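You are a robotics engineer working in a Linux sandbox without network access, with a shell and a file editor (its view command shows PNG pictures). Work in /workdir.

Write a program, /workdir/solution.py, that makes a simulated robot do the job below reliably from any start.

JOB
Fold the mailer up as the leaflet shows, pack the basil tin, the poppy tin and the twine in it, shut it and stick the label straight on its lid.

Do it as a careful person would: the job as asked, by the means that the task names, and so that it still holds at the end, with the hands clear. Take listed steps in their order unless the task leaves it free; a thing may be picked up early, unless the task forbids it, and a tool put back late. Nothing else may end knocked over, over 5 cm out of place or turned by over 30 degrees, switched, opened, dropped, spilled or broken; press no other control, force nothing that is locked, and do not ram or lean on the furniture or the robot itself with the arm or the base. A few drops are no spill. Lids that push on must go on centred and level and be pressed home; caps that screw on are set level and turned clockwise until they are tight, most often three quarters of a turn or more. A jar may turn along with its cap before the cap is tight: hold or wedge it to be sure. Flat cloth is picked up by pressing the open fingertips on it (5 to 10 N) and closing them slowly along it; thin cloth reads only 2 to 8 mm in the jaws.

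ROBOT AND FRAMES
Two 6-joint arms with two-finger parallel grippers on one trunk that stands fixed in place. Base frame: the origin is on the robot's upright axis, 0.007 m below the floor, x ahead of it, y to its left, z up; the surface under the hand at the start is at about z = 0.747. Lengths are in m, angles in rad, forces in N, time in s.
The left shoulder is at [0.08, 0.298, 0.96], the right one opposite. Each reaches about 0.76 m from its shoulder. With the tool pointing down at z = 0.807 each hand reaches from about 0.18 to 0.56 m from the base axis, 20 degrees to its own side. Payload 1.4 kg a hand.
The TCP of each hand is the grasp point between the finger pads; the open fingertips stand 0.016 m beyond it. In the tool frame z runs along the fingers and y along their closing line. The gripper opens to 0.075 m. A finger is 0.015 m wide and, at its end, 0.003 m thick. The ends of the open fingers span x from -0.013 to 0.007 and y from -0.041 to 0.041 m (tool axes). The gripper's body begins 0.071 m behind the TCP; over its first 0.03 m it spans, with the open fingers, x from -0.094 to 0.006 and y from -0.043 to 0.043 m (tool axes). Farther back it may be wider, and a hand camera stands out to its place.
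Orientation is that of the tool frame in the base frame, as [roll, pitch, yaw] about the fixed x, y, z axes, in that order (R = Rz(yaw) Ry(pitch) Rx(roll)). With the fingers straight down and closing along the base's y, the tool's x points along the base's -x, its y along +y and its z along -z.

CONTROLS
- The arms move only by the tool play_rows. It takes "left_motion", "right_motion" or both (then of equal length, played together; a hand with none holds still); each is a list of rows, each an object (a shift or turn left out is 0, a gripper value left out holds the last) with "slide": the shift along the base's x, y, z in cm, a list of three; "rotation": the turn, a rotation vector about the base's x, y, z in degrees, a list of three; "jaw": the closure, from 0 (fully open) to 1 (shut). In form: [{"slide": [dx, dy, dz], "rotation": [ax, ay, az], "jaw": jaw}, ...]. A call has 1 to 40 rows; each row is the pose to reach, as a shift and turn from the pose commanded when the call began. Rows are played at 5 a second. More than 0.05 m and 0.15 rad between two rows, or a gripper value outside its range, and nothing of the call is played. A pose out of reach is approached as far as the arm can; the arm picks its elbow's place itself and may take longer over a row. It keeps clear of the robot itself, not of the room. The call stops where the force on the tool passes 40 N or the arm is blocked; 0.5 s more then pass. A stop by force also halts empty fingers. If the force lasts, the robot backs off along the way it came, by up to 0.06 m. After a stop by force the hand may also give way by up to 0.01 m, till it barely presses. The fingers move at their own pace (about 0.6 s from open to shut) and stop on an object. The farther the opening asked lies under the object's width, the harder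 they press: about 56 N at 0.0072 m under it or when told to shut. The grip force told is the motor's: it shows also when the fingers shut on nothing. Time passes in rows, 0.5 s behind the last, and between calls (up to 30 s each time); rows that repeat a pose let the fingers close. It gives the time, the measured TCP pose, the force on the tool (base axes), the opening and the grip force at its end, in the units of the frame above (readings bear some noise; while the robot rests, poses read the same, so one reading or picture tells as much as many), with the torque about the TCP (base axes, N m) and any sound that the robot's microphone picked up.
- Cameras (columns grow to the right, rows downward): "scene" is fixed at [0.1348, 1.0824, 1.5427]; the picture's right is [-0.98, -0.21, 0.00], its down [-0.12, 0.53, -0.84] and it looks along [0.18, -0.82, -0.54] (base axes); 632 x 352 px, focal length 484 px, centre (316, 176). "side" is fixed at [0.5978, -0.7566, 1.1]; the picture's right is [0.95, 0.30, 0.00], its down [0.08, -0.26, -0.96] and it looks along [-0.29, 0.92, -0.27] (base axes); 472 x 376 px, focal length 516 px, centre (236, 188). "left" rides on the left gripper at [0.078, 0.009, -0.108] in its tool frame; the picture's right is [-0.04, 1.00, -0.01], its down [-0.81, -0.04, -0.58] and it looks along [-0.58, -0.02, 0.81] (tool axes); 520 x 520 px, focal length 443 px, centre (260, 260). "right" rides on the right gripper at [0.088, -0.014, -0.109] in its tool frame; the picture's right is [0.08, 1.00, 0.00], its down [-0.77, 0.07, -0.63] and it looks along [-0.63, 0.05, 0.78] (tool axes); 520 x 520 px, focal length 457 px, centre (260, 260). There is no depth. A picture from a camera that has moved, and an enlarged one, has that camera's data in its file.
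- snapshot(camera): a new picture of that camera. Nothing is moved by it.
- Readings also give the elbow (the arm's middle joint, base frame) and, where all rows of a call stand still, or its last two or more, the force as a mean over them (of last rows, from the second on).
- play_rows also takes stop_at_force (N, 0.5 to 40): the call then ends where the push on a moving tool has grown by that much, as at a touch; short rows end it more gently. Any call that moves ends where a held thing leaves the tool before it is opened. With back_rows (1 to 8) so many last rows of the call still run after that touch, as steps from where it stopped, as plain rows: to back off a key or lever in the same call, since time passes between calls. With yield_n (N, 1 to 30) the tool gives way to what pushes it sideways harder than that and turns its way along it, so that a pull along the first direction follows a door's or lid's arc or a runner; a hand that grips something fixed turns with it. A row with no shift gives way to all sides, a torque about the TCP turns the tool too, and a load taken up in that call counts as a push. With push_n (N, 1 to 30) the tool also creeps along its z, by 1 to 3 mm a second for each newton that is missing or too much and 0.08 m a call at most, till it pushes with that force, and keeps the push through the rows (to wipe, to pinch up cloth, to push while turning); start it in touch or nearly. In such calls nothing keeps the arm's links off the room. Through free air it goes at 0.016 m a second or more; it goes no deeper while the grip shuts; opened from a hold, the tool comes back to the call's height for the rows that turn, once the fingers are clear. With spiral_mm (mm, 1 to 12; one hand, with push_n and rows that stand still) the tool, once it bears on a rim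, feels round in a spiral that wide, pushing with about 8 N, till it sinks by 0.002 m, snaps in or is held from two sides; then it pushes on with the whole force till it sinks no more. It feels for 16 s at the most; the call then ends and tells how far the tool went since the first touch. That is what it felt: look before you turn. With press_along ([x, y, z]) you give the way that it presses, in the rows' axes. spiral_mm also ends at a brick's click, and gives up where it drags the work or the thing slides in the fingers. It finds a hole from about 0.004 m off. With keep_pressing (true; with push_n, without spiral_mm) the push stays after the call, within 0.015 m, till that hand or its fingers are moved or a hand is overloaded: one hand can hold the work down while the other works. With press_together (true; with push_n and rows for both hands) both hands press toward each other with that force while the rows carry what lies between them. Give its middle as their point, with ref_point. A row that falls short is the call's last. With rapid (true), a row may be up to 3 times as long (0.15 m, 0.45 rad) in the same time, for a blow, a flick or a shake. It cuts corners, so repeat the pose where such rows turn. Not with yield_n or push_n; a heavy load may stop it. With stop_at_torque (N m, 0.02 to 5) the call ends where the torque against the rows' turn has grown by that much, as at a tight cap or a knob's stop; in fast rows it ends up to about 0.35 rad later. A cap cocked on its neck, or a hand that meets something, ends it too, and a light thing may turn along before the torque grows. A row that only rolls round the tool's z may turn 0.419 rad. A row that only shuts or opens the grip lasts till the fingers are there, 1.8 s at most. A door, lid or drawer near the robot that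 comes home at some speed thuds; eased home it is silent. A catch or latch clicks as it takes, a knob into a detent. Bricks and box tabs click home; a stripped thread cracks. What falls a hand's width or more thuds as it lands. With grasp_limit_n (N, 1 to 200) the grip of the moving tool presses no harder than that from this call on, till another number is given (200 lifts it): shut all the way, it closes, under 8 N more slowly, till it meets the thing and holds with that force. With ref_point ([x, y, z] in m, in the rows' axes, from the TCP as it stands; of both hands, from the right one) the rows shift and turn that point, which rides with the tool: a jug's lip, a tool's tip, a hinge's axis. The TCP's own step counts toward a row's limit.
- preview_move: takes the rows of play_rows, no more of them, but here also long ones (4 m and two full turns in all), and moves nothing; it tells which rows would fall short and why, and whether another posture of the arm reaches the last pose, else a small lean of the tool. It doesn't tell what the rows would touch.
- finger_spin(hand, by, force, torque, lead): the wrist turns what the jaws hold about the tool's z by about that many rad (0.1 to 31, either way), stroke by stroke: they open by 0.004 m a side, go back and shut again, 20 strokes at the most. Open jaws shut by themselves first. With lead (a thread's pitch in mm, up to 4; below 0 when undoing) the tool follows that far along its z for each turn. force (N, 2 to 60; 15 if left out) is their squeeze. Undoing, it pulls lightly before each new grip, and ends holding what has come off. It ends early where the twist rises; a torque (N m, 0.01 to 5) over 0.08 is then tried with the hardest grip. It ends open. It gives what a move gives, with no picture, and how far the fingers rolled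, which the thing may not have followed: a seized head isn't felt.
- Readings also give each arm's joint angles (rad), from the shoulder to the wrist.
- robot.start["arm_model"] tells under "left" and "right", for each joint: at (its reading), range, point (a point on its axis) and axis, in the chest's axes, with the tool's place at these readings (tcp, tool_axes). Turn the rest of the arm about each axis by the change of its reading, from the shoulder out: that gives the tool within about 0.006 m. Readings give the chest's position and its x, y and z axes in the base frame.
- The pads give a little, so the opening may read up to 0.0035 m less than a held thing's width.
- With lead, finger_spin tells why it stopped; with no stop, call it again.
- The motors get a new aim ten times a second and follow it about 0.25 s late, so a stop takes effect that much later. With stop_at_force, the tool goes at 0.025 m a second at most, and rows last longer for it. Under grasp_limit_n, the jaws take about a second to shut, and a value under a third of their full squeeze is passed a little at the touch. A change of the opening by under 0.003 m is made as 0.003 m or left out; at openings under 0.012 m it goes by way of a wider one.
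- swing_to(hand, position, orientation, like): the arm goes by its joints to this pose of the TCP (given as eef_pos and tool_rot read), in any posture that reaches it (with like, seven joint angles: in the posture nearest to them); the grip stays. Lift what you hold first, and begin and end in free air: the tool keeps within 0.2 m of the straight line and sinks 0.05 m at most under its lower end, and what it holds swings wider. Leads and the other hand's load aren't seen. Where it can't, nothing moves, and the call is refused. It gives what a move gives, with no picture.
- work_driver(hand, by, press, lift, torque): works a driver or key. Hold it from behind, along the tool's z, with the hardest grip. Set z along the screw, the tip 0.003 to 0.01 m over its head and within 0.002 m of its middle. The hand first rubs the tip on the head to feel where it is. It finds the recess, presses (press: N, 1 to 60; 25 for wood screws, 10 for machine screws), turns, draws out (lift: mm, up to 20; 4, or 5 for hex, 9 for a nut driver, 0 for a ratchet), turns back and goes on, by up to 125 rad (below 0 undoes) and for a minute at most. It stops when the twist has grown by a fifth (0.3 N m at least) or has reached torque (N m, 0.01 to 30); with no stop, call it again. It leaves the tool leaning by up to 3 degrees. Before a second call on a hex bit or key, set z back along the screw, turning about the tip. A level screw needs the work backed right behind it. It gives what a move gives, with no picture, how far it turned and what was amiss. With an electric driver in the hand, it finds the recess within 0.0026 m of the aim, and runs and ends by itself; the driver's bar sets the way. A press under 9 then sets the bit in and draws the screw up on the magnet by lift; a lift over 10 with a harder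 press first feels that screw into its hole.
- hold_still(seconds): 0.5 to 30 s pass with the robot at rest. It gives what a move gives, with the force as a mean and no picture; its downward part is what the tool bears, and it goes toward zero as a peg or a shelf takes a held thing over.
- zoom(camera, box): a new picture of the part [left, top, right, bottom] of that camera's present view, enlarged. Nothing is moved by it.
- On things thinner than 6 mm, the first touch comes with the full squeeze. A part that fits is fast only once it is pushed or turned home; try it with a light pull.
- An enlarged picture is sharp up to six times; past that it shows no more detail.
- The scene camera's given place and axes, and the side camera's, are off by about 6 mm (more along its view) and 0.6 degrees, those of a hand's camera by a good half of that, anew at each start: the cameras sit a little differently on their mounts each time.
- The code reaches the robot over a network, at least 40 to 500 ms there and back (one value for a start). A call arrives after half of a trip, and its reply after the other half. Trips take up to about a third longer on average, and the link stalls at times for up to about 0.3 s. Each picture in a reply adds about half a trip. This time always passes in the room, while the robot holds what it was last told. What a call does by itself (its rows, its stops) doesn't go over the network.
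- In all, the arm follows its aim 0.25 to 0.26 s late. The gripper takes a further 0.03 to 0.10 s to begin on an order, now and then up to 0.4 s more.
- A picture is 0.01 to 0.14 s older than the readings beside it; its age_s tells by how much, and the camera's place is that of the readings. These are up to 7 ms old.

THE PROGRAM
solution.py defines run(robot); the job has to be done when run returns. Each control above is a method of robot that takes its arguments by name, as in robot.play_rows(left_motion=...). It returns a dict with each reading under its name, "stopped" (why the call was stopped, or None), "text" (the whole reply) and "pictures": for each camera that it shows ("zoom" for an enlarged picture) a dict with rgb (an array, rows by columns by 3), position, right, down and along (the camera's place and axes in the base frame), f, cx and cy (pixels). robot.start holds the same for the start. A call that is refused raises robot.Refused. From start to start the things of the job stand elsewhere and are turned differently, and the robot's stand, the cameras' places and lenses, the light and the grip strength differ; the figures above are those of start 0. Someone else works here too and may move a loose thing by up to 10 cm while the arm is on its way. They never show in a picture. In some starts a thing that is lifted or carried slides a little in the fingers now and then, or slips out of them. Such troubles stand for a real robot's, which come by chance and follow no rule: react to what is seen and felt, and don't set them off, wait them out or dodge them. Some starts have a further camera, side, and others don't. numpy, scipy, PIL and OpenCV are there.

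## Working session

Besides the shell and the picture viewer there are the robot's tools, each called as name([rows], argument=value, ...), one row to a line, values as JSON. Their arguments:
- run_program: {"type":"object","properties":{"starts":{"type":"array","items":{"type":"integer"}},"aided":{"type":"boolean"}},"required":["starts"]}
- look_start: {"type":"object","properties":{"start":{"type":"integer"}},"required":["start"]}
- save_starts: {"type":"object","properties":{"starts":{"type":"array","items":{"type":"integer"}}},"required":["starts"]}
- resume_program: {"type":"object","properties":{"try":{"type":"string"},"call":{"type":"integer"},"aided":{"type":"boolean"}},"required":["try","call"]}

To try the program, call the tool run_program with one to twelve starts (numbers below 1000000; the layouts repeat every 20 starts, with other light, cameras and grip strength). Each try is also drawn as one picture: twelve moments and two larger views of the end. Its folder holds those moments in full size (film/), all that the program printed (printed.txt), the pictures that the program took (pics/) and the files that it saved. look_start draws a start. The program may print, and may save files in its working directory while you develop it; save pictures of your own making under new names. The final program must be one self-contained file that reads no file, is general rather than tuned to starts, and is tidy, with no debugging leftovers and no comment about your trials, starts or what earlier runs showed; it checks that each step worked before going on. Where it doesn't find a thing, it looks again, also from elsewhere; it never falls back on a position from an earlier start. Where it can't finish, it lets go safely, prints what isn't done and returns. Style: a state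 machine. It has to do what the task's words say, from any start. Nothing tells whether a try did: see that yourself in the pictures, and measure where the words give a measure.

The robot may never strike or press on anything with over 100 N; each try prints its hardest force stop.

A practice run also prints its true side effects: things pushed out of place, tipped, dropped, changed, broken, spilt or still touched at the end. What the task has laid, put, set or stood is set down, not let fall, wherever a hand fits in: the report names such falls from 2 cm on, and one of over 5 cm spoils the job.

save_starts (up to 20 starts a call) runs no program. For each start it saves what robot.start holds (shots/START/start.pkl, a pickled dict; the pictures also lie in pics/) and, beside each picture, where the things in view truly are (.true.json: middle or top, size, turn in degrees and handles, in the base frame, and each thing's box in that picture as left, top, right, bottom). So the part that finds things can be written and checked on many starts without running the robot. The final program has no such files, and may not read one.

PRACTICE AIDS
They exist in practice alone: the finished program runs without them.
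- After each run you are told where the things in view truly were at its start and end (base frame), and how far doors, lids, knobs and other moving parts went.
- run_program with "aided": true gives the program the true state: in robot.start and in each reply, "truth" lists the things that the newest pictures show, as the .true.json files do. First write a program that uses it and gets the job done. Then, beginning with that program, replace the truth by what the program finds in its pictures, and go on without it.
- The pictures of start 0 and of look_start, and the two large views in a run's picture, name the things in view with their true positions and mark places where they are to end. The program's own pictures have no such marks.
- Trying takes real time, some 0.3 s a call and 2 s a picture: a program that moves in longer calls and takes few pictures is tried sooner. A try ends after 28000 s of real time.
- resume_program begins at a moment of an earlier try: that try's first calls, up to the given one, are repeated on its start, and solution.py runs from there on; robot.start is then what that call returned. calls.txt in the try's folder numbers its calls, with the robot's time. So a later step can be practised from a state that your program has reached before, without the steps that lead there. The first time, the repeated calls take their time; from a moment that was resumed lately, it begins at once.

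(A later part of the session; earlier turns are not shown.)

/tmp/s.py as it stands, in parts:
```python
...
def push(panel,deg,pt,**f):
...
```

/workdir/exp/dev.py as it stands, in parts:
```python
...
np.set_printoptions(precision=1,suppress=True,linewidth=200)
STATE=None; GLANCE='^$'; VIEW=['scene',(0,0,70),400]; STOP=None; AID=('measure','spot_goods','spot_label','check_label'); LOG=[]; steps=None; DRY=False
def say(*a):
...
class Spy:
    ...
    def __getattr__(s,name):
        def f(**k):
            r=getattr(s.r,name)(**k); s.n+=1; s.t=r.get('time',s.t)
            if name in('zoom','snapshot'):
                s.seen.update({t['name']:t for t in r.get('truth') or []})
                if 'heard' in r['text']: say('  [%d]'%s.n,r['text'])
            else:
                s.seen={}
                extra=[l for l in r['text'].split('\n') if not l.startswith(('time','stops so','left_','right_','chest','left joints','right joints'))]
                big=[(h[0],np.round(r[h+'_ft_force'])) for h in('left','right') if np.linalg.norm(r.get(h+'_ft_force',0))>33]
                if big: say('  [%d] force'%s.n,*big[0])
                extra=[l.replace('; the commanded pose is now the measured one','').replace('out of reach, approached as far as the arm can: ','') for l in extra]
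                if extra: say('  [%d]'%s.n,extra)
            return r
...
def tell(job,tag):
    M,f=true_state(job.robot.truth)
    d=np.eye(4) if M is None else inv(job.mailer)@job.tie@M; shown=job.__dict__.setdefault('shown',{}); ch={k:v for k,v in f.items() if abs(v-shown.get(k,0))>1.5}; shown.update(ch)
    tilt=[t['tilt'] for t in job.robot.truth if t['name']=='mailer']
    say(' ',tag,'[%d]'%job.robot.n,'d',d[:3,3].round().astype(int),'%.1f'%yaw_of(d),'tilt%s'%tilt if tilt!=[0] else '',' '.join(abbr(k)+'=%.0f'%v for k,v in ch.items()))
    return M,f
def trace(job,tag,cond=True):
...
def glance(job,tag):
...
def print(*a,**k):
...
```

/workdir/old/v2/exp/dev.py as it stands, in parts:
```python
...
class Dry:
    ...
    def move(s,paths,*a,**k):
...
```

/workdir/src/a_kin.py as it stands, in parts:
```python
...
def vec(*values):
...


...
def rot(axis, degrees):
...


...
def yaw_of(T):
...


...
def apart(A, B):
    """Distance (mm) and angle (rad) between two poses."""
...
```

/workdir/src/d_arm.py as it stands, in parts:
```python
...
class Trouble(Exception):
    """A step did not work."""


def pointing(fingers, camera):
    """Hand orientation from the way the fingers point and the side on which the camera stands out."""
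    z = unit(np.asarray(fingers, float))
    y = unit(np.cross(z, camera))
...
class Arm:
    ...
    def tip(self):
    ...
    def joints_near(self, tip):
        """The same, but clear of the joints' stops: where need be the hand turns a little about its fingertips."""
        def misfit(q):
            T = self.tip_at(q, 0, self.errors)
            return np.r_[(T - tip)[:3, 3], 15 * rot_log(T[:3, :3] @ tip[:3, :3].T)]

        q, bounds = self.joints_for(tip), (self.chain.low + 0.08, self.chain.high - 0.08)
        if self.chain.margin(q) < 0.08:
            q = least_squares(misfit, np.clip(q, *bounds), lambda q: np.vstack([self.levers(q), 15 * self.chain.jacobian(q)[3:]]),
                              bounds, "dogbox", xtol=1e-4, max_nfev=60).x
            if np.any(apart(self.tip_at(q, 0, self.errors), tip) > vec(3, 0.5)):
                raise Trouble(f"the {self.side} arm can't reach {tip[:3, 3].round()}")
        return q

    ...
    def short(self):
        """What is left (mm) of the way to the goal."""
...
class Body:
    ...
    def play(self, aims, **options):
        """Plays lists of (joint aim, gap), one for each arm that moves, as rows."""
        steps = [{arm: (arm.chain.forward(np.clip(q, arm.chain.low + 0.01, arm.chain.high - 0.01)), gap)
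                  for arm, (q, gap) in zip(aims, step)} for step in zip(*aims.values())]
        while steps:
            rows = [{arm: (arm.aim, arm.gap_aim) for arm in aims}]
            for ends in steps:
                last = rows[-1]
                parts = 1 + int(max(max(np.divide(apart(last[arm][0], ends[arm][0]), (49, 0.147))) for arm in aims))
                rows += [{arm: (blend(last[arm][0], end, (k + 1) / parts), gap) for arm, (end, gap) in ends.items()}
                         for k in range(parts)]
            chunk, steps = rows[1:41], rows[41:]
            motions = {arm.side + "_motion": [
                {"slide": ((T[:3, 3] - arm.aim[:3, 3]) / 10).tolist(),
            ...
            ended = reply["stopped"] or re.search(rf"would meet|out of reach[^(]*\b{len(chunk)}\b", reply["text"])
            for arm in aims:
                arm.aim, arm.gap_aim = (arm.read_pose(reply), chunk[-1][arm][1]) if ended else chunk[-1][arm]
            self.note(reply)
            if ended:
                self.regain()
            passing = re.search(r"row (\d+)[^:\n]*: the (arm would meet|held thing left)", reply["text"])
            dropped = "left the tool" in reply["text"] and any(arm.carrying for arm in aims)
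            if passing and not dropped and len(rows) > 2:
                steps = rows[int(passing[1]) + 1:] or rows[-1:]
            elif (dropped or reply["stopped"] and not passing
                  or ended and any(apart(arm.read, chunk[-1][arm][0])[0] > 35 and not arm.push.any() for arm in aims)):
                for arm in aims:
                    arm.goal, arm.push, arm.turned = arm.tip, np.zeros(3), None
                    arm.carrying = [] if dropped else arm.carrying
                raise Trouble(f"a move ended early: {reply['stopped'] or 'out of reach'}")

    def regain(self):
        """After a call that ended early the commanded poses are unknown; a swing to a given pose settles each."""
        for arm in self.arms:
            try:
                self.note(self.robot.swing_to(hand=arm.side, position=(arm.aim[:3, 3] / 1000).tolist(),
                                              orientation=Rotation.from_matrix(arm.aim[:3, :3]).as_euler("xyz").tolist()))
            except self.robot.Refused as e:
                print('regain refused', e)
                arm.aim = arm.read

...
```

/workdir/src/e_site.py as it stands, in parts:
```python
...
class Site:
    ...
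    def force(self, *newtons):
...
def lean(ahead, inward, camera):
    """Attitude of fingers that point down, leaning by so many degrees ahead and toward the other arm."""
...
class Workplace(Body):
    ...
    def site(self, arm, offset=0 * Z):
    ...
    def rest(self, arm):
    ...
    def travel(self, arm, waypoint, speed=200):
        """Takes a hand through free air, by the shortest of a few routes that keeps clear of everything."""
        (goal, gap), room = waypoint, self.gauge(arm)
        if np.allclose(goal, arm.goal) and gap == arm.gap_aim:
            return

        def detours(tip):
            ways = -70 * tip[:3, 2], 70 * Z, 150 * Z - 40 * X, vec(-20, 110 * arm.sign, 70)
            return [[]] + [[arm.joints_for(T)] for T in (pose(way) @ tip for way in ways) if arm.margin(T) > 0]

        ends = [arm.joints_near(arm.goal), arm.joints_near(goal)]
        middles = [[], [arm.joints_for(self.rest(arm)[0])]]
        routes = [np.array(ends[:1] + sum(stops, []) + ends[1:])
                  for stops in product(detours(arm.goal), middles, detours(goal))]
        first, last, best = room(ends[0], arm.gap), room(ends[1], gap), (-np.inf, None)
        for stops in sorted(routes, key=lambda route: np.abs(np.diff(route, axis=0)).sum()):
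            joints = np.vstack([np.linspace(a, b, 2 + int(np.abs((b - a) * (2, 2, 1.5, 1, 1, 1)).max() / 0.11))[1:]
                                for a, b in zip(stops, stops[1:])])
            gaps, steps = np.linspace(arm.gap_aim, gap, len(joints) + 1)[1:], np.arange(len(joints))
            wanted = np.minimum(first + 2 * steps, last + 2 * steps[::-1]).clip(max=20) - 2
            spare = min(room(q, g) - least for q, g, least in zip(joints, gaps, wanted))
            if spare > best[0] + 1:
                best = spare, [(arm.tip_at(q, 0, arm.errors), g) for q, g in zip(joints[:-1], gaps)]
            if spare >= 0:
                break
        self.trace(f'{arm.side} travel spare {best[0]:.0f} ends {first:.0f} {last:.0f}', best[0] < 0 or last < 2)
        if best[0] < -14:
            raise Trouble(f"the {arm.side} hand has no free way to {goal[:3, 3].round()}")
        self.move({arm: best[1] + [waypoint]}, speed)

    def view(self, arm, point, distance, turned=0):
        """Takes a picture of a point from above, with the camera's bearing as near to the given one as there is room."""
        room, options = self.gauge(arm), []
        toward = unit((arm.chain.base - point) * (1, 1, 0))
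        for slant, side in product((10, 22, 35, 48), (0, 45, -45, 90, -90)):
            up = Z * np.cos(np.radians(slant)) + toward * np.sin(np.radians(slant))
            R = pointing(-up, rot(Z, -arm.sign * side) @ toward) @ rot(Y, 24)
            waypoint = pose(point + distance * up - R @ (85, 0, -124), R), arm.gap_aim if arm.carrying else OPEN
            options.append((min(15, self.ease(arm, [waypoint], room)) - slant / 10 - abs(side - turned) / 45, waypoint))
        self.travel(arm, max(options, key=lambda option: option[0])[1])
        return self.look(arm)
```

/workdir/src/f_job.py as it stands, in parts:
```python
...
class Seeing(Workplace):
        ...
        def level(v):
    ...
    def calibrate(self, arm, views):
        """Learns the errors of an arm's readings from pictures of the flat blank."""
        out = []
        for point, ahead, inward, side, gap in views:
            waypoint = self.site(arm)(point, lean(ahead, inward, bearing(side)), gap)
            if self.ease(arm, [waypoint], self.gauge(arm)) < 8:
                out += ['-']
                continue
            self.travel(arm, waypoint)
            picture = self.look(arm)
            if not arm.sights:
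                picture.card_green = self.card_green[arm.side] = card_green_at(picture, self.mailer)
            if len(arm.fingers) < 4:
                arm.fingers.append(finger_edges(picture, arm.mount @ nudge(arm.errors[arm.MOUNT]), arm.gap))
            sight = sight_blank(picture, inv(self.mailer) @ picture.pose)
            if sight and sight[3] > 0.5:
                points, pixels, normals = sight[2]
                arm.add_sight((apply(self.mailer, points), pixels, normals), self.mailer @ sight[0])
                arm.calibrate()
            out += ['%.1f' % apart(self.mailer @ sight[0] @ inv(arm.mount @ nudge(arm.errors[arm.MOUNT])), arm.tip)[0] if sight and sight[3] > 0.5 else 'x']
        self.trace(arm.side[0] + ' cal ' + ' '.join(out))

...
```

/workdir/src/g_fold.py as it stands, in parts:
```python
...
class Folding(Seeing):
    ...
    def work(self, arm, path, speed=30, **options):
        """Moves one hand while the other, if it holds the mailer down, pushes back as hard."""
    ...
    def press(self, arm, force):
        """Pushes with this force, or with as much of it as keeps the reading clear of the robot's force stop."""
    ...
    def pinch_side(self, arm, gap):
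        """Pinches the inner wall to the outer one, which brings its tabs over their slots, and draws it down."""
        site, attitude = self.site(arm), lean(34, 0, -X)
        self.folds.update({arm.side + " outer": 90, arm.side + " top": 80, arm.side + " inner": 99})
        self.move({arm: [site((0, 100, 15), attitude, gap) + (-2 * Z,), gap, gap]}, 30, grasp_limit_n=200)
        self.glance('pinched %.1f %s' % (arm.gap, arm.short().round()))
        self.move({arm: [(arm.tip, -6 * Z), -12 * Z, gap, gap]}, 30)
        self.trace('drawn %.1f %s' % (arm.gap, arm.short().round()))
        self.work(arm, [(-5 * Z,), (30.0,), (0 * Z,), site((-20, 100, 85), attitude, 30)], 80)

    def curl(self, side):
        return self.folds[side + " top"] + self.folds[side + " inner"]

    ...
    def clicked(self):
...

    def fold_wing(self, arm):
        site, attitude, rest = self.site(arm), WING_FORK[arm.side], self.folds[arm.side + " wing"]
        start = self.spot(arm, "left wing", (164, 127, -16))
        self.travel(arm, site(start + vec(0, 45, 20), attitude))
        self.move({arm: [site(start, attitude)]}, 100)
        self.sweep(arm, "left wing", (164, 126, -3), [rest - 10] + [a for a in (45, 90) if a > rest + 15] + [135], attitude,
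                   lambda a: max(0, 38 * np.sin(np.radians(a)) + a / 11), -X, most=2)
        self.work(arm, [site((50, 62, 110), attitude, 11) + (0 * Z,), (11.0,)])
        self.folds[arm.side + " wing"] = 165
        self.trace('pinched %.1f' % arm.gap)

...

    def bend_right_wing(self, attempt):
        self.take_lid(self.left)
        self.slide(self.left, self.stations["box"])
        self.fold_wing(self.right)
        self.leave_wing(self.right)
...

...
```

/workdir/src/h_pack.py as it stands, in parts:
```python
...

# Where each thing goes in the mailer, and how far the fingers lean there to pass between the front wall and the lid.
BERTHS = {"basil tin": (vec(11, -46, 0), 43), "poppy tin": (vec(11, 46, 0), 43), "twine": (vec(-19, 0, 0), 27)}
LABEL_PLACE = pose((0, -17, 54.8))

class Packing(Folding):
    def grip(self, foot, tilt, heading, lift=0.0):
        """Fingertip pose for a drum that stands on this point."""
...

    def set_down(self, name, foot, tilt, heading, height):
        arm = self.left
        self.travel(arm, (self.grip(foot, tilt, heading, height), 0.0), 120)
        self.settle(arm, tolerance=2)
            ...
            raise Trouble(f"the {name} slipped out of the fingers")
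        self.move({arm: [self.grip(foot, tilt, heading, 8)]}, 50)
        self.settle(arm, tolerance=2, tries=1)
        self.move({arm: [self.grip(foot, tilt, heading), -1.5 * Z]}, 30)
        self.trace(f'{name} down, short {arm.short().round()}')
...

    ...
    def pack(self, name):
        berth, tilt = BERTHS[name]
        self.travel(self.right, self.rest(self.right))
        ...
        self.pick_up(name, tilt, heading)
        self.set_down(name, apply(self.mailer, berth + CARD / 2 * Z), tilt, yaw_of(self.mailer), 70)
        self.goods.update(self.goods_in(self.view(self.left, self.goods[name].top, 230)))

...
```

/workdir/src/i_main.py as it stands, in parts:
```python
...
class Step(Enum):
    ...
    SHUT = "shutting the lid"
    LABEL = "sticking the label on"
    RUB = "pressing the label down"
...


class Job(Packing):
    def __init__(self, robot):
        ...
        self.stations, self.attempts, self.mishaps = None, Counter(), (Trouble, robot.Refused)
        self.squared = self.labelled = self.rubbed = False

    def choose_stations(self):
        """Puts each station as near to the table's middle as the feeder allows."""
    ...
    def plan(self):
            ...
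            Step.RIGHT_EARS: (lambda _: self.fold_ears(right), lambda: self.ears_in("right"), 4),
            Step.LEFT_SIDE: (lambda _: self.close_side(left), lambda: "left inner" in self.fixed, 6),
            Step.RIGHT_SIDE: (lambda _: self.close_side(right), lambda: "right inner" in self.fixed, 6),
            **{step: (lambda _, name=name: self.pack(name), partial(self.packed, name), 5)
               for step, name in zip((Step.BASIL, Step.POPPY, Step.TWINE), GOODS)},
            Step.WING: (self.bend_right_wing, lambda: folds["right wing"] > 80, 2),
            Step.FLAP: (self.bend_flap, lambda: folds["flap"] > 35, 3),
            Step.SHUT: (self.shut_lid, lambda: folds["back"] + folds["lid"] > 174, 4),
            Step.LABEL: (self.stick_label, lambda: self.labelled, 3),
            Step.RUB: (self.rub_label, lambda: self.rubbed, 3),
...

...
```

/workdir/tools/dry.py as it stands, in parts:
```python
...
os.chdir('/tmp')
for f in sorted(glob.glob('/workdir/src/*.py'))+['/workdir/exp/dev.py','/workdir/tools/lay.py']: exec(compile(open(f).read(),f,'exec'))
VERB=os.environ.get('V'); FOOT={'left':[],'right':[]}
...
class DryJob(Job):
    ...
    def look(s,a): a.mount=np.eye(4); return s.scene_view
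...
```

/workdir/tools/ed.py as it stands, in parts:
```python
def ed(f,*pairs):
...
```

```bash
cd /workdir; mkdir -p old/v5; cp src/* old/v5/; cat > /tmp/e.py <<'E'
exec(open('tools/ed.py').read())
ed('d', '''    """A step did not work."""
''', '''    """A step did not work."""


class OutOfReach(Trouble):
    """A hand can't get to where it is wanted."""
''',
'''raise Trouble(f"the {self.side} arm can't reach''', '''raise OutOfReach(f"the {self.side} arm can't reach''',
'''        while steps:
            rows = [{arm''', '''        skipped = 0
        while steps:
            rows = [{arm''',
('''            if passing and not dropped and len(rows) > 2:''', '''    def regain'''),
'''            if passing:
                skipped += 1
                steps = rows[int(passing[1]) + 1:] if skipped < 6 else []
            stopped = dropped or reply["stopped"] and not passing
            astray = any(apart(arm.read, chunk[-1][arm][0])[0] > 35 and not arm.push.any() for arm in aims)
            if stopped or ended and astray and not (passing and steps):
                for arm in aims:
                    arm.goal, arm.push, arm.turned = arm.tip, np.zeros(3), None
                    arm.carrying = [] if dropped else arm.carrying
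                raise Trouble(f"a move ended early: {reply['stopped']}") if stopped else OutOfReach("a pose is out of reach")

''')
E
cat tools/ed.py; grep -n "held thing left" runs/076_start10[04]/trace.txt | head -12
```

```text
def ed(f,*pairs):
    p='/workdir/'+(f if '/' in f else [x for x in __import__('glob').glob('src/%s_*.py'%f,root_dir='/workdir')][0]); s=open(p).read()
    for a,b in zip(pairs[::2],pairs[1::2]):
        if isinstance(a,tuple):
            i=s.index(a[0]); j=s.index(a[1],i+1) if a[1] else len(s); s=s[:i]+b+s[j:]
        else:
            assert s.count(a)==1,(s.count(a),a); s=s.replace(a,b)
    open(p,'w').write(s)
runs/076_start100/trace.txt:86:  [462] ['stopped in row 1 (left hand): the held thing left the tool']
runs/076_start100/trace.txt:160:  [752] ['stopped in row 5 (right hand): the held thing left the tool']
runs/076_start104/trace.txt:146:  [665] ['stopped in row 4 (right hand): the held thing left the tool']
```

```bash
cd /workdir; cat > /tmp/e.py <<'E'
exec(open('tools/ed.py').read())
ed('d', '''    """A step did not work."""
''', '''    """A step did not work."""


class OutOfReach(Trouble):
    """A hand can't get to where it is wanted."""
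''',
'''raise Trouble(f"the {self.side} arm can't reach''', '''raise OutOfReach(f"the {self.side} arm can't reach''',
'''        while steps:
            rows = [{arm''', '''        hitches = 0
        while steps:
            rows = [{arm''',
('''            if passing and not dropped and len(rows) > 2:''', '''    def regain'''),
'''            stopped = dropped or reply["stopped"] and not passing
            if passing and not dropped and len(rows) > 2 and hitches < 6:
                hitches += 1
                steps = rows[int(passing[1]) + max(1, hitches - 1):] or rows[-1:]
            elif stopped or ended and any(apart(arm.read, chunk[-1][arm][0])[0] > 35 and not arm.push.any() for arm in aims):
                for arm in aims:
                    arm.goal, arm.push, arm.turned = arm.tip, np.zeros(3), None
                    arm.carrying = [] if dropped else arm.carrying
                raise Trouble(f"a move was stopped: {reply['stopped']}") if stopped else OutOfReach("a move fell short")

''',
'''            except self.robot.Refused as e:
                print('regain refused', e)
''','''            except self.robot.Refused:
''')
ed('e', 'raise Trouble(f"the {arm.side} hand has no free way','raise OutOfReach(f"the {arm.side} hand has no free way',
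'''        self.travel(arm, max(options, key=lambda option: option[0])[1])
        return self.look(arm)
''','''        return self.look_from(arm, max(options, key=lambda option: option[0])[1])
''',
'''    def view(self''','''    def look_from(self, arm, waypoint):
        """Takes a picture from this waypoint, or from as near to it as the hand gets."""
        with suppress(OutOfReach):
            self.travel(arm, waypoint)
        return self.look(arm)

    def view(self''')
ed('f','''            self.travel(arm, waypoint)
            picture = self.look(arm)
''','''            picture = self.look_from(arm, waypoint)
''')
ed('g','''    def fold_wing(self, arm):''','''    def fold_wing(self, arm, gap=11.0):''',
'''attitude, 11) + (0 * Z,), (11.0,)])''','''attitude, gap) + (0 * Z,), (gap,)])''',
'''        self.fold_wing(self.right)''','''        self.fold_wing(self.right, 6.0 if attempt else 9.5)''',
'''        self.trace('drawn %.1f %s' % (arm.gap, arm.short().round()))
''','''        self.trace('drawn %.1f %s %s' % (arm.gap, arm.short().round(), arm.force.round()))
        if arm.gap < 12 and not self.clicked():
            self.move({arm: [site.force(0, -3, -18), site.force(0, 3, -20), -20 * Z]}, 40)
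            self.trace('drawn %.1f %s %s' % (arm.gap, arm.short().round(), arm.force.round()))
''',
'''    def bend_right_wing''','''    def press_home(self, attempt):
        """Presses on the lid at its hinge and at its front edge, and feels whether the two are level."""
        arm, upright, heights = self.left, lean(0, 12, Y), []
        self.travel(self.right, self.rest(self.right))
        for x in 42, -36:
            above, on = (self.site(arm)((x, 0, z), upright) for z in (85, 56))
            self.travel(arm, above)
            self.move({arm: [on]})
            self.press(arm, -(12 + 5 * attempt) * Z)
            heights.append(arm.tip[2, 3])
            self.move({arm: [0 * Z, above]}, 100)
        self.lid_rise = heights[1] - heights[0]
        self.trace('lid rise %.1f at %.1f' % (self.lid_rise, heights[0] - self.mailer[2, 3]))

    def bend_right_wing''')
ed('h',('# Where each thing goes','LABEL_PLACE'),
'''# Where each thing goes in the mailer; how far the fingers lean there to pass between the front wall and the lid;
# and how far short of its place it is lowered, to be slid between the others.
BERTHS = {"basil tin": (vec(11, -46, 0), 43, 0), "poppy tin": (vec(11, 46, 0), 43, 0), "twine": (vec(-11, 0, 0), 31, 7)}
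''',
'tilt, heading, height):\n        arm = self.left\n        self.travel(arm, (self.grip(foot, tilt, heading, height), 0.0), 120)',
'tilt, heading, height, short=0):\n        arm, entry = self.left, foot - short * rot(Z, heading) @ X\n        self.travel(arm, (self.grip(entry, tilt, heading, height), 0.0), 120)',
'''self.grip(foot, tilt, heading, 8)]}, 50)''','''self.grip(entry, tilt, heading, 8)]}, 50)''',
'''[self.grip(foot, tilt, heading), -1.5 * Z]}, 30)''','''[self.grip(foot, tilt, heading, 5), self.grip(foot, tilt, heading), -1.5 * Z]}, 30)''',
'berth, tilt = BERTHS[name]','berth, tilt, short = BERTHS[name]',
'yaw_of(self.mailer), 70)','yaw_of(self.mailer), 70, short)')
ed('i','''    LABEL = "st''','''    HOME = "pressing the lid home"
    LABEL = "st''',
'''> 80, 2),''','''> 80 - 4 * self.attempts[Step.WING], 5),''',
'''> 35, 3),''','''> 35, 4),''',
'''"left inner" in self.fixed, 6)''','''"left inner" in self.fixed, 9)''',
'''"right inner" in self.fixed, 6)''','''"right inner" in self.fixed, 9)''',
'''            Step.LABEL:''','''            Step.HOME: (self.press_home, lambda: self.lid_rise < 5, 3),
            Step.LABEL:''',
'''self.rubbed = False
''','''self.rubbed = False
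        self.lid_rise = np.inf
''')
ed('exp/dev.py',"s.t=r.get('time',s.t)\n","s.t=r.get('time',s.t)\n            if s.n>2200: say('TOO MANY CALLS'); raise Halt\n")
E
python3 /tmp/e.py; cat mk; ./mk "STATE={903:'/workdir/runs/076_start112/state_378_LEFT_SIDE.pkl',740:'/workdir/runs/076_start104/state_337_LEFT_SIDE.pkl',1287:'/workdir/runs/076_start103/state_581_TWINE.pkl'}; GLANCE='pinched|inner 70'; VIEW=['scene',(0,95,30),170]; STOP='BASIL'; TRIES={'LEFT_SIDE':2,'RIGHT_SIDE':2}"; grep -n "^378 \|^37[0-9] " runs/076_start112/calls.txt | tail -3; wc -l runs/076_start112/calls.txt; grep "end \[" runs/076_start112/trace.txt
```

```text
#!/bin/bash
cd /workdir; cat src/*.py exp/dev.py > solution.py; echo "$*" >> solution.py; [ -n "$E" ] && cat exp/$E.py >> solution.py; python3 -m py_compile solution.py; date
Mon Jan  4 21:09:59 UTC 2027
377:377 903.7 s snapshot
378:378 904.4 s snapshot
379:379 911.9 s play_rows
844 runs/076_start112/calls.txt
  end [844] d [-6  0  0] -0.2  L=92 Fl=88
```

resume_program(try="076_start104", call=337, aided=true)

```text
start 104: the simulator could not run this start; take another
```

```bash
cd /workdir; d=$(ls -d runs/* | tail -1); echo $d; grep -v "unsettled\|lid gap\|left top\|right top" $d/trace.txt | cut -c1-170
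```

```text
runs/076_start119
FIND #0 call 1 t 0
    scene 0.56 0.94 374
    r cal 1.5 0.3
  label [13] None 0.70
  label [16] [ 310. -452.  823.] 24.6 err [ 1.8 -5.2  1.6] -0.4 1.00
    r cal 0.3 1.9 2.3 1.0 - 1.5
    l cal 1.4 0.5 0.6 1.8 2.5 0.7 - 2.5
  goods [56] p[420 278]err[-2  3] b[533 158]err[-4  4] t[461 166]err[-1  3]
CLEAR #0 call 56 t 93
  goods [59] p[421 277]err[-1  3] b[533 158]err[-4  5] t[460 166]err[-2  4]
  goods [62] p[419 277]err[-4  2]
    poppy tin tilt 20 heading 0 gap 45.5 of 45.0 short [-2.  3. -1.]
    poppy tin down, short [ 3. -0.  0.]
CLEAR #1 call 77 t 126
  goods [80] b[535 156]err[-3  2] t[460 165]err[-3  2]
  goods [83] b[533 156]err[-4  2]
    basil tin tilt 20 heading 0 gap 45.8 of 45.0 short [-2. -1.  1.]
    basil tin down, short [5. 1. 2.]
CLEAR #2 call 99 t 166
  goods [102] t[458 165]err[-4  2]
  goods [105] p[519 333]err[-2 -5] t[462 167]err[0 4]
    twine tilt 20 heading 60 gap 39.6 of 40.0 short [-1.  0.  1.]
    twine down, short [5. 3. 3.]
SQUARE #0 call 120 t 200
    dragged [array([-9.,  1., -5.]), array([-4., -4., -2.])]
  fit [130] 1.00 moved 4 -6 -0.7  | err 0.5 0.4 -0.1 
    l cal 1.3 1.2 0.8 1.4 1.2 - 1.9 2.1 1.8
    r cal 1.5 1.0 0.7 1.7 0.9 0.4 2.2 1.7 -
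  fit [185] 1.00 moved -0 -0 -0.1  | err 0.4 0.4 -0.1 
LIFT #0 call 185 t 329
    hold [-1.1  1.3  0.4] [ 0.1 -0.2 -0. ] force [ 2.8  4.  17.4]
    pry z 0.8 edge 1.9
    left wing 15:2.0/2 28:2.4/4 42:3.0/-1
  fit [204] 1.00 moved 0 -0 -0.0 LW=18 | err 0.8 0.3 -0.1 
LIFT #1 call 204 t 366
    hold [-1.2  1.6 -0.5] [ 0.1 -0.4 -0. ] force [ 1.7  5.  14.3]
    under [-3. -8. -2.]
    back 25:2.1/5 50:3.2/1 82:3.5/-5 35:0.0/1
  fit [224] 1.00 moved -1 -3 -0.2 B=35 | err 0.8 0.1 -0.2 
FRONT #0 call 224 t 413
    dragged [array([-13.,   1.,  -6.]), array([-13.,  -2.,  -4.])]
  fit [234] 0.99 moved -5 -5 -1.0  | err 0.4 0.4 -0.2 
    holder [ 5.3 -1.9 23.6] [ 9. -1.  9.]
  front 160 [256] d [19  9  0] -2.9  F=81 B=34
  front 161 [258] d [19  9  0] -2.9  
    front 50:5.2/1 75:5.1/7 100:6.2/6 125:7.6/6 140:13.3/-1 151:12.0/-6 158:6.5/-5 160:6.5/-4 161:6.5/-4 70:0.0/5
  fit [266] 0.99 moved 20 10 -2.4 F=45 | err 0.9 0.1 -0.1 
FRONT #1 call 266 t 486
    dragged [array([ 7., -0., -2.]), array([ 5.,  2., -2.])]
  fit [276] 0.98 moved 5 -1 -0.2  | err 1.1 0.2 -0.2 
    holder [ 5.3  0.2 23.7] [11. -6. 10.]
  front 160 [296] d [-1 -1  0] 0.2  F=160 LFE=-75 RFE=-75
  front 162 [298] d [-1 -1  0] 0.2  LFE=-77 RFE=-77
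    front 50:0.6/-0 75:3.4/6 100:5.9/5 125:7.1/1 140:10.5/2 151:12.6/5 158:17.1/3 160:17.5/-0 162:17.5/1 70:0.0/1
  fit [306] 0.97 moved -1 -0 0.0 F=88 LFE=-37 RFE=-36 | err 0.4 0.2 -0.2 
BACK #0 call 306 t 552
    dragged [array([ 2.,  2., -4.]), array([ 5.,  0., -2.])]
  fit [316] 0.98 moved 18 -12 -0.6  | err 1.1 0.4 -0.1 
    dragged [array([ 1., -0., -3.]), array([ 3.,  2., -4.])]
  fit [326] 0.98 moved 7 -3 -0.2  | err 0.9 0.4 -0.2 
    hold [-0.4  1.7  0.6] [ 0.  -0.   0.1] force [-1.2  0.5 27.6]
  back 143 [341] d [-2  0  0] 0.5  LW=19 LFE=-39 RBE=-3 L=9 LBE=-3 F=90 B=138
    back 60:1.6/-4 90:1.0/3 115:1.5/-2 132:1.3/-1 142:2.0/-0 143:2.0/-0 75:0.0/1
  fit [349] 0.98 moved -1 0 0.4 B=71 | err 1.1 0.1 -0.1 
RIGHT_EARS #0 call 349 t 644
    dragged [array([-12.,   2.,  -3.]), array([-13.,  -2.,  -6.])]
  fit [359] 0.95 moved 1 3 3.2  | err 0.9 0.9 -0.1 
    hold [0.5 1.1 0.5] [-0.2 -0.3 -0. ] force [ 1.2 -2.  11. ]
    right back ear 60:0.6/0 110:0.6/-1 150:0.5/-1 151:0.3/-1 70:0.0/1
    right front ear 60:0.6/4 110:1.1/-4 150:0.4/-2 151:0.2/0 70:0.0/-0
  fit [387] 0.86 moved 1 -0 0.3 RFE=74 RBE=79 | err 1.7 0.6 0.2 
LEFT_EARS #0 call 387 t 722
    dragged [array([-4.,  1., -4.]), array([ 5.,  3., -2.])]
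  fit [397] 0.81 moved 7 4 0.0  | err 2.2 0.2 -0.0 RO=-6/0 RI=7/0
    hold [-0.6  1.2  0.3] [ 0.2 -0.3  0.3] force [ 2.9  3.1 10.9]
    left back ear 60:0.6/0 110:0.7/-1 150:0.6/-1 151:0.2/-1 70:0.0/2
    left front ear 60:0.6/4 110:1.1/-2 150:0.7/-3 151:0.3/-0 70:0.0/1
  fit [425] 0.97 moved -1 1 0.0 LFE=76 LBE=81 | err 0.9 1.0 0.0 
LEFT_SIDE #0 call 425 t 801
  fit [435] 0.98 moved -8 2 -0.1 B=86 | err -0.1 0.0 0.0 RO=-6/1
    left outer 40:1.2/-2 65:0.9/-1 92:0.7/-1
    left inner 35:2.9/-1 70:2.7/2
    drawn 9.0 [ 3. -0.  2.]
  fit [454] 0.84 moved -4 -4 -0.9 LO=91 LT=79 LI=99 | err 2.0 0.7 0.1 RO=-6/1
  [460] ['heard: click, click']
  fit [468] 0.94 moved 4 -1 0.1  | err -0.4 0.3 0.1 
RIGHT_SIDE #0 call 468 t 894
  fit [478] 0.92 moved -2 3 0.3  | err 0.4 1.4 -0.0 
    right outer 40:1.2/-2 65:0.8/-2 92:0.4/1
    right inner 35:2.9/-1 70:2.7/3
    drawn 8.8 [2. 3. 1.]
  fit [497] 0.91 moved -11 3 -0.4 RO=49 RT=37 RI=80 | err -1.3 0.6 -0.6 RI=80/60
  fit [503] 0.86 moved -2 5 -0.3  | err -0.4 1.4 -0.1 RI=81/60 RT=38/56 RFE=74/85
RIGHT_SIDE #1 call 503 t 969
  fit [513] 0.90 moved -3 2 -0.1  | err -0.5 1.6 0.0 
    right outer 80:1.8/-3 92:2.0/4
    right inner 35:2.9/-4 70:2.2/-5
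  [523] ['heard: click, click']
    drawn 9.5 [ 6.  1. 10.]
  fit [530] 0.94 moved -2 3 -0.6  | err -0.1 1.1 -0.7 
  fit [536] 0.93 moved 4 -4 0.3  | err 0.7 0.7 0.0 
BASIL #0 call 536 t 1045
  goods [540] b[414 368]err[0 2] p[519 341]err[-3  3] t[487 426]err[-1  2]
  goods [543] b[404 368]err[-9  2]
    basil tin tilt 43 heading 0 gap 45.8 of 45.0 short [-1. -0. -1.]
    basil tin down, short [ 2.  0. -5.]
  goods [562] b[394 -63]err[-1  1]
  fit [567] 0.92 moved -1 -3 0.6  | err 0.8 0.6 -0.2 
POPPY #0 call 567 t 1115
  goods [571] p[520 340]err[-1  2]
  goods [574] p[513 340]err[-8  2]
    poppy tin tilt 43 heading 0 gap 45.8 of 46.4 short [ 1. -2.  1.]
    poppy tin down, short [ 2.  0. -2.]
  goods [590] p[395  27]err[0 2] b[392 -61]err[-2  3]
  fit [595] 0.92 moved -0 1 -0.3  | err 0.9 0.3 -0.2 
TWINE #0 call 595 t 1178
  goods [599] t[486 427]err[-2  3]
  goods [602] t[486 427]err[-2  3]
    twine tilt 27 heading 0 gap 39.6 of 40.0 short [2. 0. 2.]
    twine down, short [ 3. -2. -1.]
  goods [619] b[393 -63]err[-1  1] p[394  26]err[-1  1] t[367 -18]err[-1  1]
  fit [624] 0.92 moved -0 0 -0.0  | err 0.7 0.6 -0.2 
WING #0 call 624 t 1240
  fit [632] 0.94 moved -5 -1 -0.0  | err 0.7 -0.3 -0.3 
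    right wing 45:2.8/1 90:3.0/-3 135:2.1/0
    pinched 11.2
  fit [646] 0.94 moved 3 -2 -1.1 RW=86 | err 0.7 0.1 0.1 
FLAP #0 call 646 t 1282
  fit [654] 0.94 moved -3 1 0.4  | err -0.0 1.4 0.3 
    left wing 45:2.8/-5 90:1.8/-1 135:1.8/1
    pinched 11.4
    wing gap 6.2
    flap 18:4.9/2 32:5.1/9 48:6.3/7 65:7.4/-8 85:5.8/-4 105:4.7/-3
  fit [679] 0.92 moved 3 8 -1.7 Fl=56 LW=105 | err 0.8 0.4 -0.0 
SHUT #0 call 679 t 1349
  lid 25 [10.  1.  0.] [689] d [-2 -1  0] 0.2  Fl=116 L=26 B=91 LBE=90 LI=99 LO=90 LW=103 LT=80 RW=86 LFE=90
  [694] ['stopped in row 4 (right hand): the held thing left the tool']
  lid 78 [-1.  2.  4.] [698] d [ 0 -2  0] 1.0  Fl=98 L=80
  fit [707] 0.88 moved -6 -6 1.5 L=103 Fl=73 | err 2.7 -0.2 0.1 
LABEL #0 call 707 t 1405
  label [711] [ 307. -451.  821.] 24.5 err [-0.6 -3.8 -0.4] -0.5 1.00
  label [714] [ 305. -451.  820.] 24.7 err [-3.  -4.4 -1.8] -0.3 1.00
    label swivel 25 1.0 gap 0.4
  held [731] [390. -33. 861.] -1.7 err [-0.5  2.2  4.2] 0.3 0.83
  fit [731] 0.81 moved -2 2 -0.6  | err 0.5 1.5 -0.4 L=103/92 Fl=73/88
    label off [7.1 1.7] 0.1
  held [738] [383. -35. 857.] -3.5 err [0.3 1.  5. ] -1.5 0.83
  fit [738] 0.98 moved 1 -1 -0.0  | err 1.7 0.2 -0.4 L=103/92 Fl=73/88
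    label off [-1.4 -0.4] -0.9
  fit [760] 0.93 moved -5 -0 0.4  | err 0.4 0.2 -0.1 
RUB #0 call 760 t 1502
  held [764] [370. -35. 805.] -1.4 err [-1.9  1.9  2.3] -0.4 1.00
!! The label lies 2 mm and 0 degrees from its place.
  fit [776] 0.94 moved 1 0 0.1  | err 0.9 0.6 -0.0 
  end [782] d [-1  0  0] -0.1  RT=81 RFE=90 RW=89 RO=90 RI=99 RBE=90 L=92 Fl=88
```

resume_program(try="076_start112", call=378, aided=true)

```text
start 112: the program ran to its end; ended at 1236 s after 134 calls; force stops 0; side effects: none; picture: runs/078_start112/film.png
truly, at the start (base frame, m): mailer middle [0.28, -0.038, 0.741], turned -94.0 degrees; basil tin middle [0.48, 0.193, 0.748], turned -18.0 degrees; mailer inside top [0.284, -0.038, 0.742], turned -94.0 degrees; poppy tin middle [0.599, 0.181, 0.748], turned -43.0 degrees; twine middle [0.672, 0.34, 0.749], turned -25.0 degrees; label middle [0.513, -0.249, 0.814], turned -114.0 degrees; mailer right back ear middle [0.351, -0.167, 0.741], turned to 0.0 degrees (shut 90.0, open 0.0); mailer right outer wall middle [0.27, -0.169, 0.741], turned to -0.0 degrees (shut 90.0, open 0.0); mailer back wall middle [0.361, -0.044, 0.741], turned to -0.0 degrees (shut 90.0, open 0.0); mailer left inner wall middle [0.293, 0.154, 0.741], turned to 0.0 degrees (shut 90.0, open 0.0); mailer right wall top middle [0.268, -0.199, 0.741], turned to 0.0 degrees (shut 90.0, open 0.0); mailer left wall top middle [0.291, 0.123, 0.741], turned to 0.0 degrees (shut 90.0, open 0.0); mailer left back ear middle [0.369, 0.079, 0.741], turned to 0.0 degrees (shut 90.0, open 0.0); mailer right lid wing middle [0.434, -0.161, 0.741], turned to 0.0 degrees (shut 90.0, open 0.0); mailer right inner wall middle [0.266, -0.23, 0.741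], turned to 0.0 degrees (shut 90.0, open 0.0); mailer right front ear middle [0.191, -0.156, 0.741], turned to -0.0 degrees (shut 90.0, open 0.0)
truly, at the end (base frame, m): mailer middle [0.38, -0.011, 0.741], turned -89.0 degrees; basil tin middle [0.553, 0.344, 0.748], turned -18.0 degrees; mailer inside top [0.384, -0.011, 0.742], turned -89.0 degrees; poppy tin middle [0.447, 0.374, 0.748], turned -44.0 degrees; twine middle [0.672, 0.34, 0.749], turned -25.0 degrees; label middle [0.513, -0.249, 0.814], turned -114.0 degrees; mailer left lid wing middle [0.428, 0.101, 0.849], turned to 15.7 degrees (shut 90.0, open 0.0); mailer right lid wing middle [0.437, -0.122, 0.849], turned to 0.0 degrees (shut 90.0, open 0.0); mailer right wall top middle [0.382, -0.111, 0.796], turned to 80.4 degrees (shut 90.0, open 0.0); mailer left wall top middle [0.379, 0.089, 0.796], turned to 93.6 degrees (shut 90.0, open 0.0); mailer right front ear middle [0.351, -0.111, 0.767], turned to 89.5 degrees (shut 90.0, open 0.0); mailer left front ear middle [0.348, 0.089, 0.767], turned to 89.5 degrees (shut 90.0, open 0.0); mailer right outer wall middle [0.382, -0.114, 0.768], turned to 89.6 degrees (shut 90.0, open 0.0); mailer right inner wall middle [0.382, -0.107, 0.77], turned to 98.7 degrees (shut 90.0, open 0.0); mailer tuck flap middle [0.435, -0.01, 0.924], turned to 0.4 degrees (shut 90.0, open 0.0); mailer left outer wall middle [0.379, 0.093, 0.768], turned to 89.5 degrees (shut 90.0, open 0.0)
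truly, parts that move: mailer right back ear turns from 90 (shut) to 0 (open) degrees: 0 at the start, -4.1 to 154.2 on the way, 89.5 at the end; mailer right outer wall turns from 90 (shut) to 0 (open) degrees: -0 at the start, -0 to 90.5 on the way, 89.6 at the end; mailer back wall turns from 90 (shut) to 0 (open) degrees: -0 at the start, -0 to 89.7 on the way, 89.6 at the end; mailer left inner wall turns from 90 (shut) to 0 (open) degrees: 0 at the start, 0 to 104.9 on the way, 85.7 at the end; mailer right wall top turns from 90 (shut) to 0 (open) degrees: 0 at the start, -0.3 to 99.5 on the way, 80.4 at the end; mailer left wall top turns from 90 (shut) to 0 (open) degrees: 0 at the start, -0.1 to 98.6 on the way, 93.6 at the end; mailer left back ear turns from 90 (shut) to 0 (open) degrees: 0 at the start, -4 to 157.2 on the way, 89.5 at the end; mailer right lid wing turns from 90 (shut) to 0 (open) degrees: 0 at the start, 0 to 0 on the way, 0 at the end
LEFT_SIDE RIGHT_SIDE2 BASIL
```

```bash
cd /workdir; d=runs/078_start112; grep -v "unsettled\|lid gap\|left top\|right top\| outer " $d/trace.txt | cut -c1-150; ls $d/pics/*zoom.png
```

```text
LEFT_SIDE #0 call 378 t 0
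  fit [388] 0.82 moved -3 0 0.2 B=88 | err 2.2 -0.9 0.4 F=95/86 LFE=74/80
  left inner 70 [401] d [-4 -4  0] -0.5  LI=59 LO=90 LT=99 LFE=90 LBE=90 L=2 F=86 B=88
    left inner 35:2.9/-1 70:2.6/3
  pinched 9.0 [ 0.  2. -6.] [403] d [-3 -5  0] -0.6  LI=105 LT=75
  [404] ['stopped in row 1 (left hand): the held thing left the tool']
    drawn 8.5 [ 2. -1.  1.] [ 1. -1. 15.]
    drawn 8.6 [ 6. -6.  6.] [-1.  2. 25.]
  fit [413] 0.77 moved -0 -5 -0.6 F=86 LO=93 LT=87 LI=96 | err 2.8 -1.0 0.2 LT=87/79
  [418] ['heard: click, click']
  fit [427] 0.93 moved 9 -2 -0.0  | err 0.6 -0.7 0.4 LT=81/94 LI=98/86
RIGHT_SIDE #0 call 427 t 1022
  fit [437] 0.95 moved 9 3 1.1  | err 0.3 0.2 0.2 LT=81/94 LI=98/86
  right inner 70 [450] d [ 9 12  0] 1.6  RFE=90 RI=59 RO=90 RT=99 RBE=90 L=-1 F=88
    right inner 35:2.9/4 70:3.4/10
  pinched 16.9 [ -3. -13.  -9.] [452] d [ 9 12  0] 1.7  RI=86 RT=80
    drawn 15.4 [2. 1. 1.] [-1. -4. 20.]
  fit [458] 0.94 moved 4 10 0.3 RO=50 RT=33 RI=76 | err -2.5 -1.8 -0.4 LT=81/94 LI=98/86
  fit [464] 0.77 moved 10 8 2.6  | err 1.5 -0.8 0.4 LT=81/94 RI=77/52 RT=35/57 RFE=75/85 LI=98/86
RIGHT_SIDE #1 call 464 t 1115
  fit [474] 0.93 moved 6 1 0.1  | err 0.3 0.4 -0.0 LT=81/94 LI=98/86
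  right inner 70 [483] d [-1  1  0] -0.8  RI=81 RT=84
    right inner 35:2.9/-4 70:2.2/-3
  pinched 8.6 [ 5. -0.  0.] [485] d [0 1 0] -0.4  RI=104 RT=76
    drawn 8.6 [1. 1. 1.] [ 2. -1. 15.]
    drawn 8.6 [3. 3. 3.] [-1. -2. 24.]
  fit [492] 0.80 moved 1 -0 -1.4 RO=91 RT=76 RI=99 | err 1.0 -1.4 -1.0 LT=81/94 LI=98/86
  [494] ['heard: click, click']
  fit [506] 0.95 moved -1 -1 1.3  | err 0.6 -0.4 0.0 LT=81/94 LI=98/86
  fit [512] 0.91 moved 3 -5 -0.3  | err 0.6 -1.1 -0.1 LT=81/94
BASIL #0 call 512 t 1235
runs/078_start112/pics/457_zoom.png
runs/078_start112/pics/459_zoom.png
runs/078_start112/pics/508_zoom.png
runs/078_start112/pics/510_zoom.png
runs/078_start112/pics/542_zoom.png
runs/078_start112/pics/544_zoom.png
```

```bash
cd /workdir; cat > /tmp/e.py <<'E'
exec(open('tools/ed.py').read())
ed('g',('''        self.move({arm: [site((0, 100, 15), attitude, gap) + (-2''','''    def curl'''),
'''        self.move({arm: [site((0, 100, 20), attitude, gap) + (Z,), gap, gap]}, 30, grasp_limit_n=200)
        self.glance('pinched %.1f %s' % (arm.gap, arm.short().round()))
        for _ in range(2):
            if arm.gap > 12:
                self.move({arm: [(arm.tip, 0 * Z), 24.0, 6 * Z, gap, gap, gap]})
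                self.trace('again %.1f' % arm.gap)
        self.move({arm: [(arm.tip, -6 * Z), -14 * Z, gap, gap]}, 30)
        self.glance('drawn %.1f %s %s' % (arm.gap, arm.short().round(), arm.force.round()))
        self.move({arm: [gap] * 3}, grasp_limit_n=12)
        self.glance('drawn12 %.1f %s %s' % (arm.gap, arm.short().round(), arm.force.round()))
        self.move({arm: [gap] * 3}, grasp_limit_n=5)
        self.glance('drawn5 %.1f %s %s' % (arm.gap, arm.short().round(), arm.force.round()))
        self.move({arm: [14.0] * 3}, grasp_limit_n=200)
        self.glance('drawn open %.1f %s %s' % (arm.gap, arm.short().round(), arm.force.round()))
        self.work(arm, [(0 * Z,), (30.0,), site((-20, 100, 85), attitude, 30)], 80)
        self.glance('drawn free')

''')
ed('exp/dev.py',"abs(v-shown.get(k,0))>1.5","abs(v-shown.get(k,0))>FINE","'=%.0f'%v for k,v in ch.items()))\n    return","('=%.0f' if FINE>1 else '=%.1f')%v for k,v in ch.items()))\n    return","STATE=None; GL","FINE=1.5; STATE=None; GL")
E
python3 /tmp/e.py; ./mk "FINE=.4;STATE={903:'/workdir/runs/076_start112/state_378_LEFT_SIDE.pkl'}; GLANCE='pinched|drawn'; VIEW=['scene',(0,0,30),300]; STOP='BASIL'; TRIES={'LEFT_SIDE':2,'RIGHT_SIDE':2}"
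```

```text
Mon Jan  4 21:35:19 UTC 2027
```

resume_program(try="076_start112", call=378, aided=true)

```text
start 112: the program ran to its end; ended at 1343 s after 204 calls; force stops 1, the hardest at 40 N; side effects: none; picture: runs/079_start112/film.png
truly, at the start (base frame, m): mailer middle [0.28, -0.038, 0.741], turned -94.0 degrees; basil tin middle [0.48, 0.193, 0.748], turned -18.0 degrees; mailer inside top [0.284, -0.038, 0.742], turned -94.0 degrees; poppy tin middle [0.599, 0.181, 0.748], turned -43.0 degrees; twine middle [0.672, 0.34, 0.749], turned -25.0 degrees; label middle [0.513, -0.249, 0.814], turned -114.0 degrees; mailer right back ear middle [0.351, -0.167, 0.741], turned to 0.0 degrees (shut 90.0, open 0.0); mailer right outer wall middle [0.27, -0.169, 0.741], turned to -0.0 degrees (shut 90.0, open 0.0); mailer back wall middle [0.361, -0.044, 0.741], turned to -0.0 degrees (shut 90.0, open 0.0); mailer left inner wall middle [0.293, 0.154, 0.741], turned to 0.0 degrees (shut 90.0, open 0.0); mailer right wall top middle [0.268, -0.199, 0.741], turned to 0.0 degrees (shut 90.0, open 0.0); mailer left wall top middle [0.291, 0.123, 0.741], turned to 0.0 degrees (shut 90.0, open 0.0); mailer left back ear middle [0.369, 0.079, 0.741], turned to 0.0 degrees (shut 90.0, open 0.0); mailer right lid wing middle [0.434, -0.161, 0.741], turned to 0.0 degrees (shut 90.0, open 0.0); mailer right inner wall middle [0.266, -0.23, 0.741], turned to 0.0 degrees (shut 90.0, open 0.0); mailer right front ear middle [0.191, -0.156, 0.741], turned to -0.0 degrees (shut 90.0, open 0.0)
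truly, at the end (base frame, m): mailer middle [0.383, -0.004, 0.741], turned -90.0 degrees; basil tin middle [0.553, 0.344, 0.748], turned -18.0 degrees; mailer inside top [0.387, -0.004, 0.742], turned -90.0 degrees; poppy tin middle [0.447, 0.374, 0.748], turned -44.0 degrees; twine middle [0.672, 0.34, 0.749], turned -25.0 degrees; label middle [0.513, -0.249, 0.814], turned -114.0 degrees; mailer left lid wing middle [0.434, 0.107, 0.849], turned to 11.8 degrees (shut 90.0, open 0.0); mailer right lid wing middle [0.438, -0.117, 0.849], turned to 0.0 degrees (shut 90.0, open 0.0); mailer right wall top middle [0.383, -0.105, 0.796], turned to 81.8 degrees (shut 90.0, open 0.0); mailer left wall top middle [0.384, 0.096, 0.796], turned to 92.6 degrees (shut 90.0, open 0.0); mailer right front ear middle [0.352, -0.104, 0.767], turned to 89.5 degrees (shut 90.0, open 0.0); mailer left front ear middle [0.353, 0.096, 0.767], turned to 89.5 degrees (shut 90.0, open 0.0); mailer right outer wall middle [0.383, -0.108, 0.768], turned to 89.5 degrees (shut 90.0, open 0.0); mailer right inner wall middle [0.383, -0.101, 0.77], turned to 97.4 degrees (shut 90.0, open 0.0); mailer left outer wall middle [0.384, 0.099, 0.768], turned to 89.5 degrees (shut 90.0, open 0.0); mailer left inner wall middle [0.384, 0.092, 0.768], turned to 86.6 degrees (shut 90.0, open 0.0)
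truly, parts that move: mailer right back ear turns from 90 (shut) to 0 (open) degrees: 0 at the start, 0 to 90 on the way, 89.5 at the end; mailer right outer wall turns from 90 (shut) to 0 (open) degrees: -0 at the start, -0 to 90.5 on the way, 89.5 at the end; mailer back wall turns from 90 (shut) to 0 (open) degrees: -0 at the start, -0 to 89.7 on the way, 89.7 at the end; mailer left inner wall turns from 90 (shut) to 0 (open) degrees: 0 at the start, 0 to 110 on the way, 86.6 at the end; mailer right wall top turns from 90 (shut) to 0 (open) degrees: 0 at the start, 0 to 98.6 on the way, 81.8 at the end; mailer left wall top turns from 90 (shut) to 0 (open) degrees: 0 at the start, 0 to 98.8 on the way, 92.6 at the end; mailer left back ear turns from 90 (shut) to 0 (open) degrees: 0 at the start, 0 to 100.5 on the way, 89.5 at the end; mailer right lid wing turns from 90 (shut) to 0 (open) degrees: 0 at the start, 0 to 0 on the way, 0 at the end
Trouble in closing the left side: a move was stopped: stopped in row 1 (left hand): the force on the tool passed its limit at 40 N (the readings are from after the stop); the commanded pose is now the measured one
LEFT_SIDE2 RIGHT_SIDE BASIL
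```

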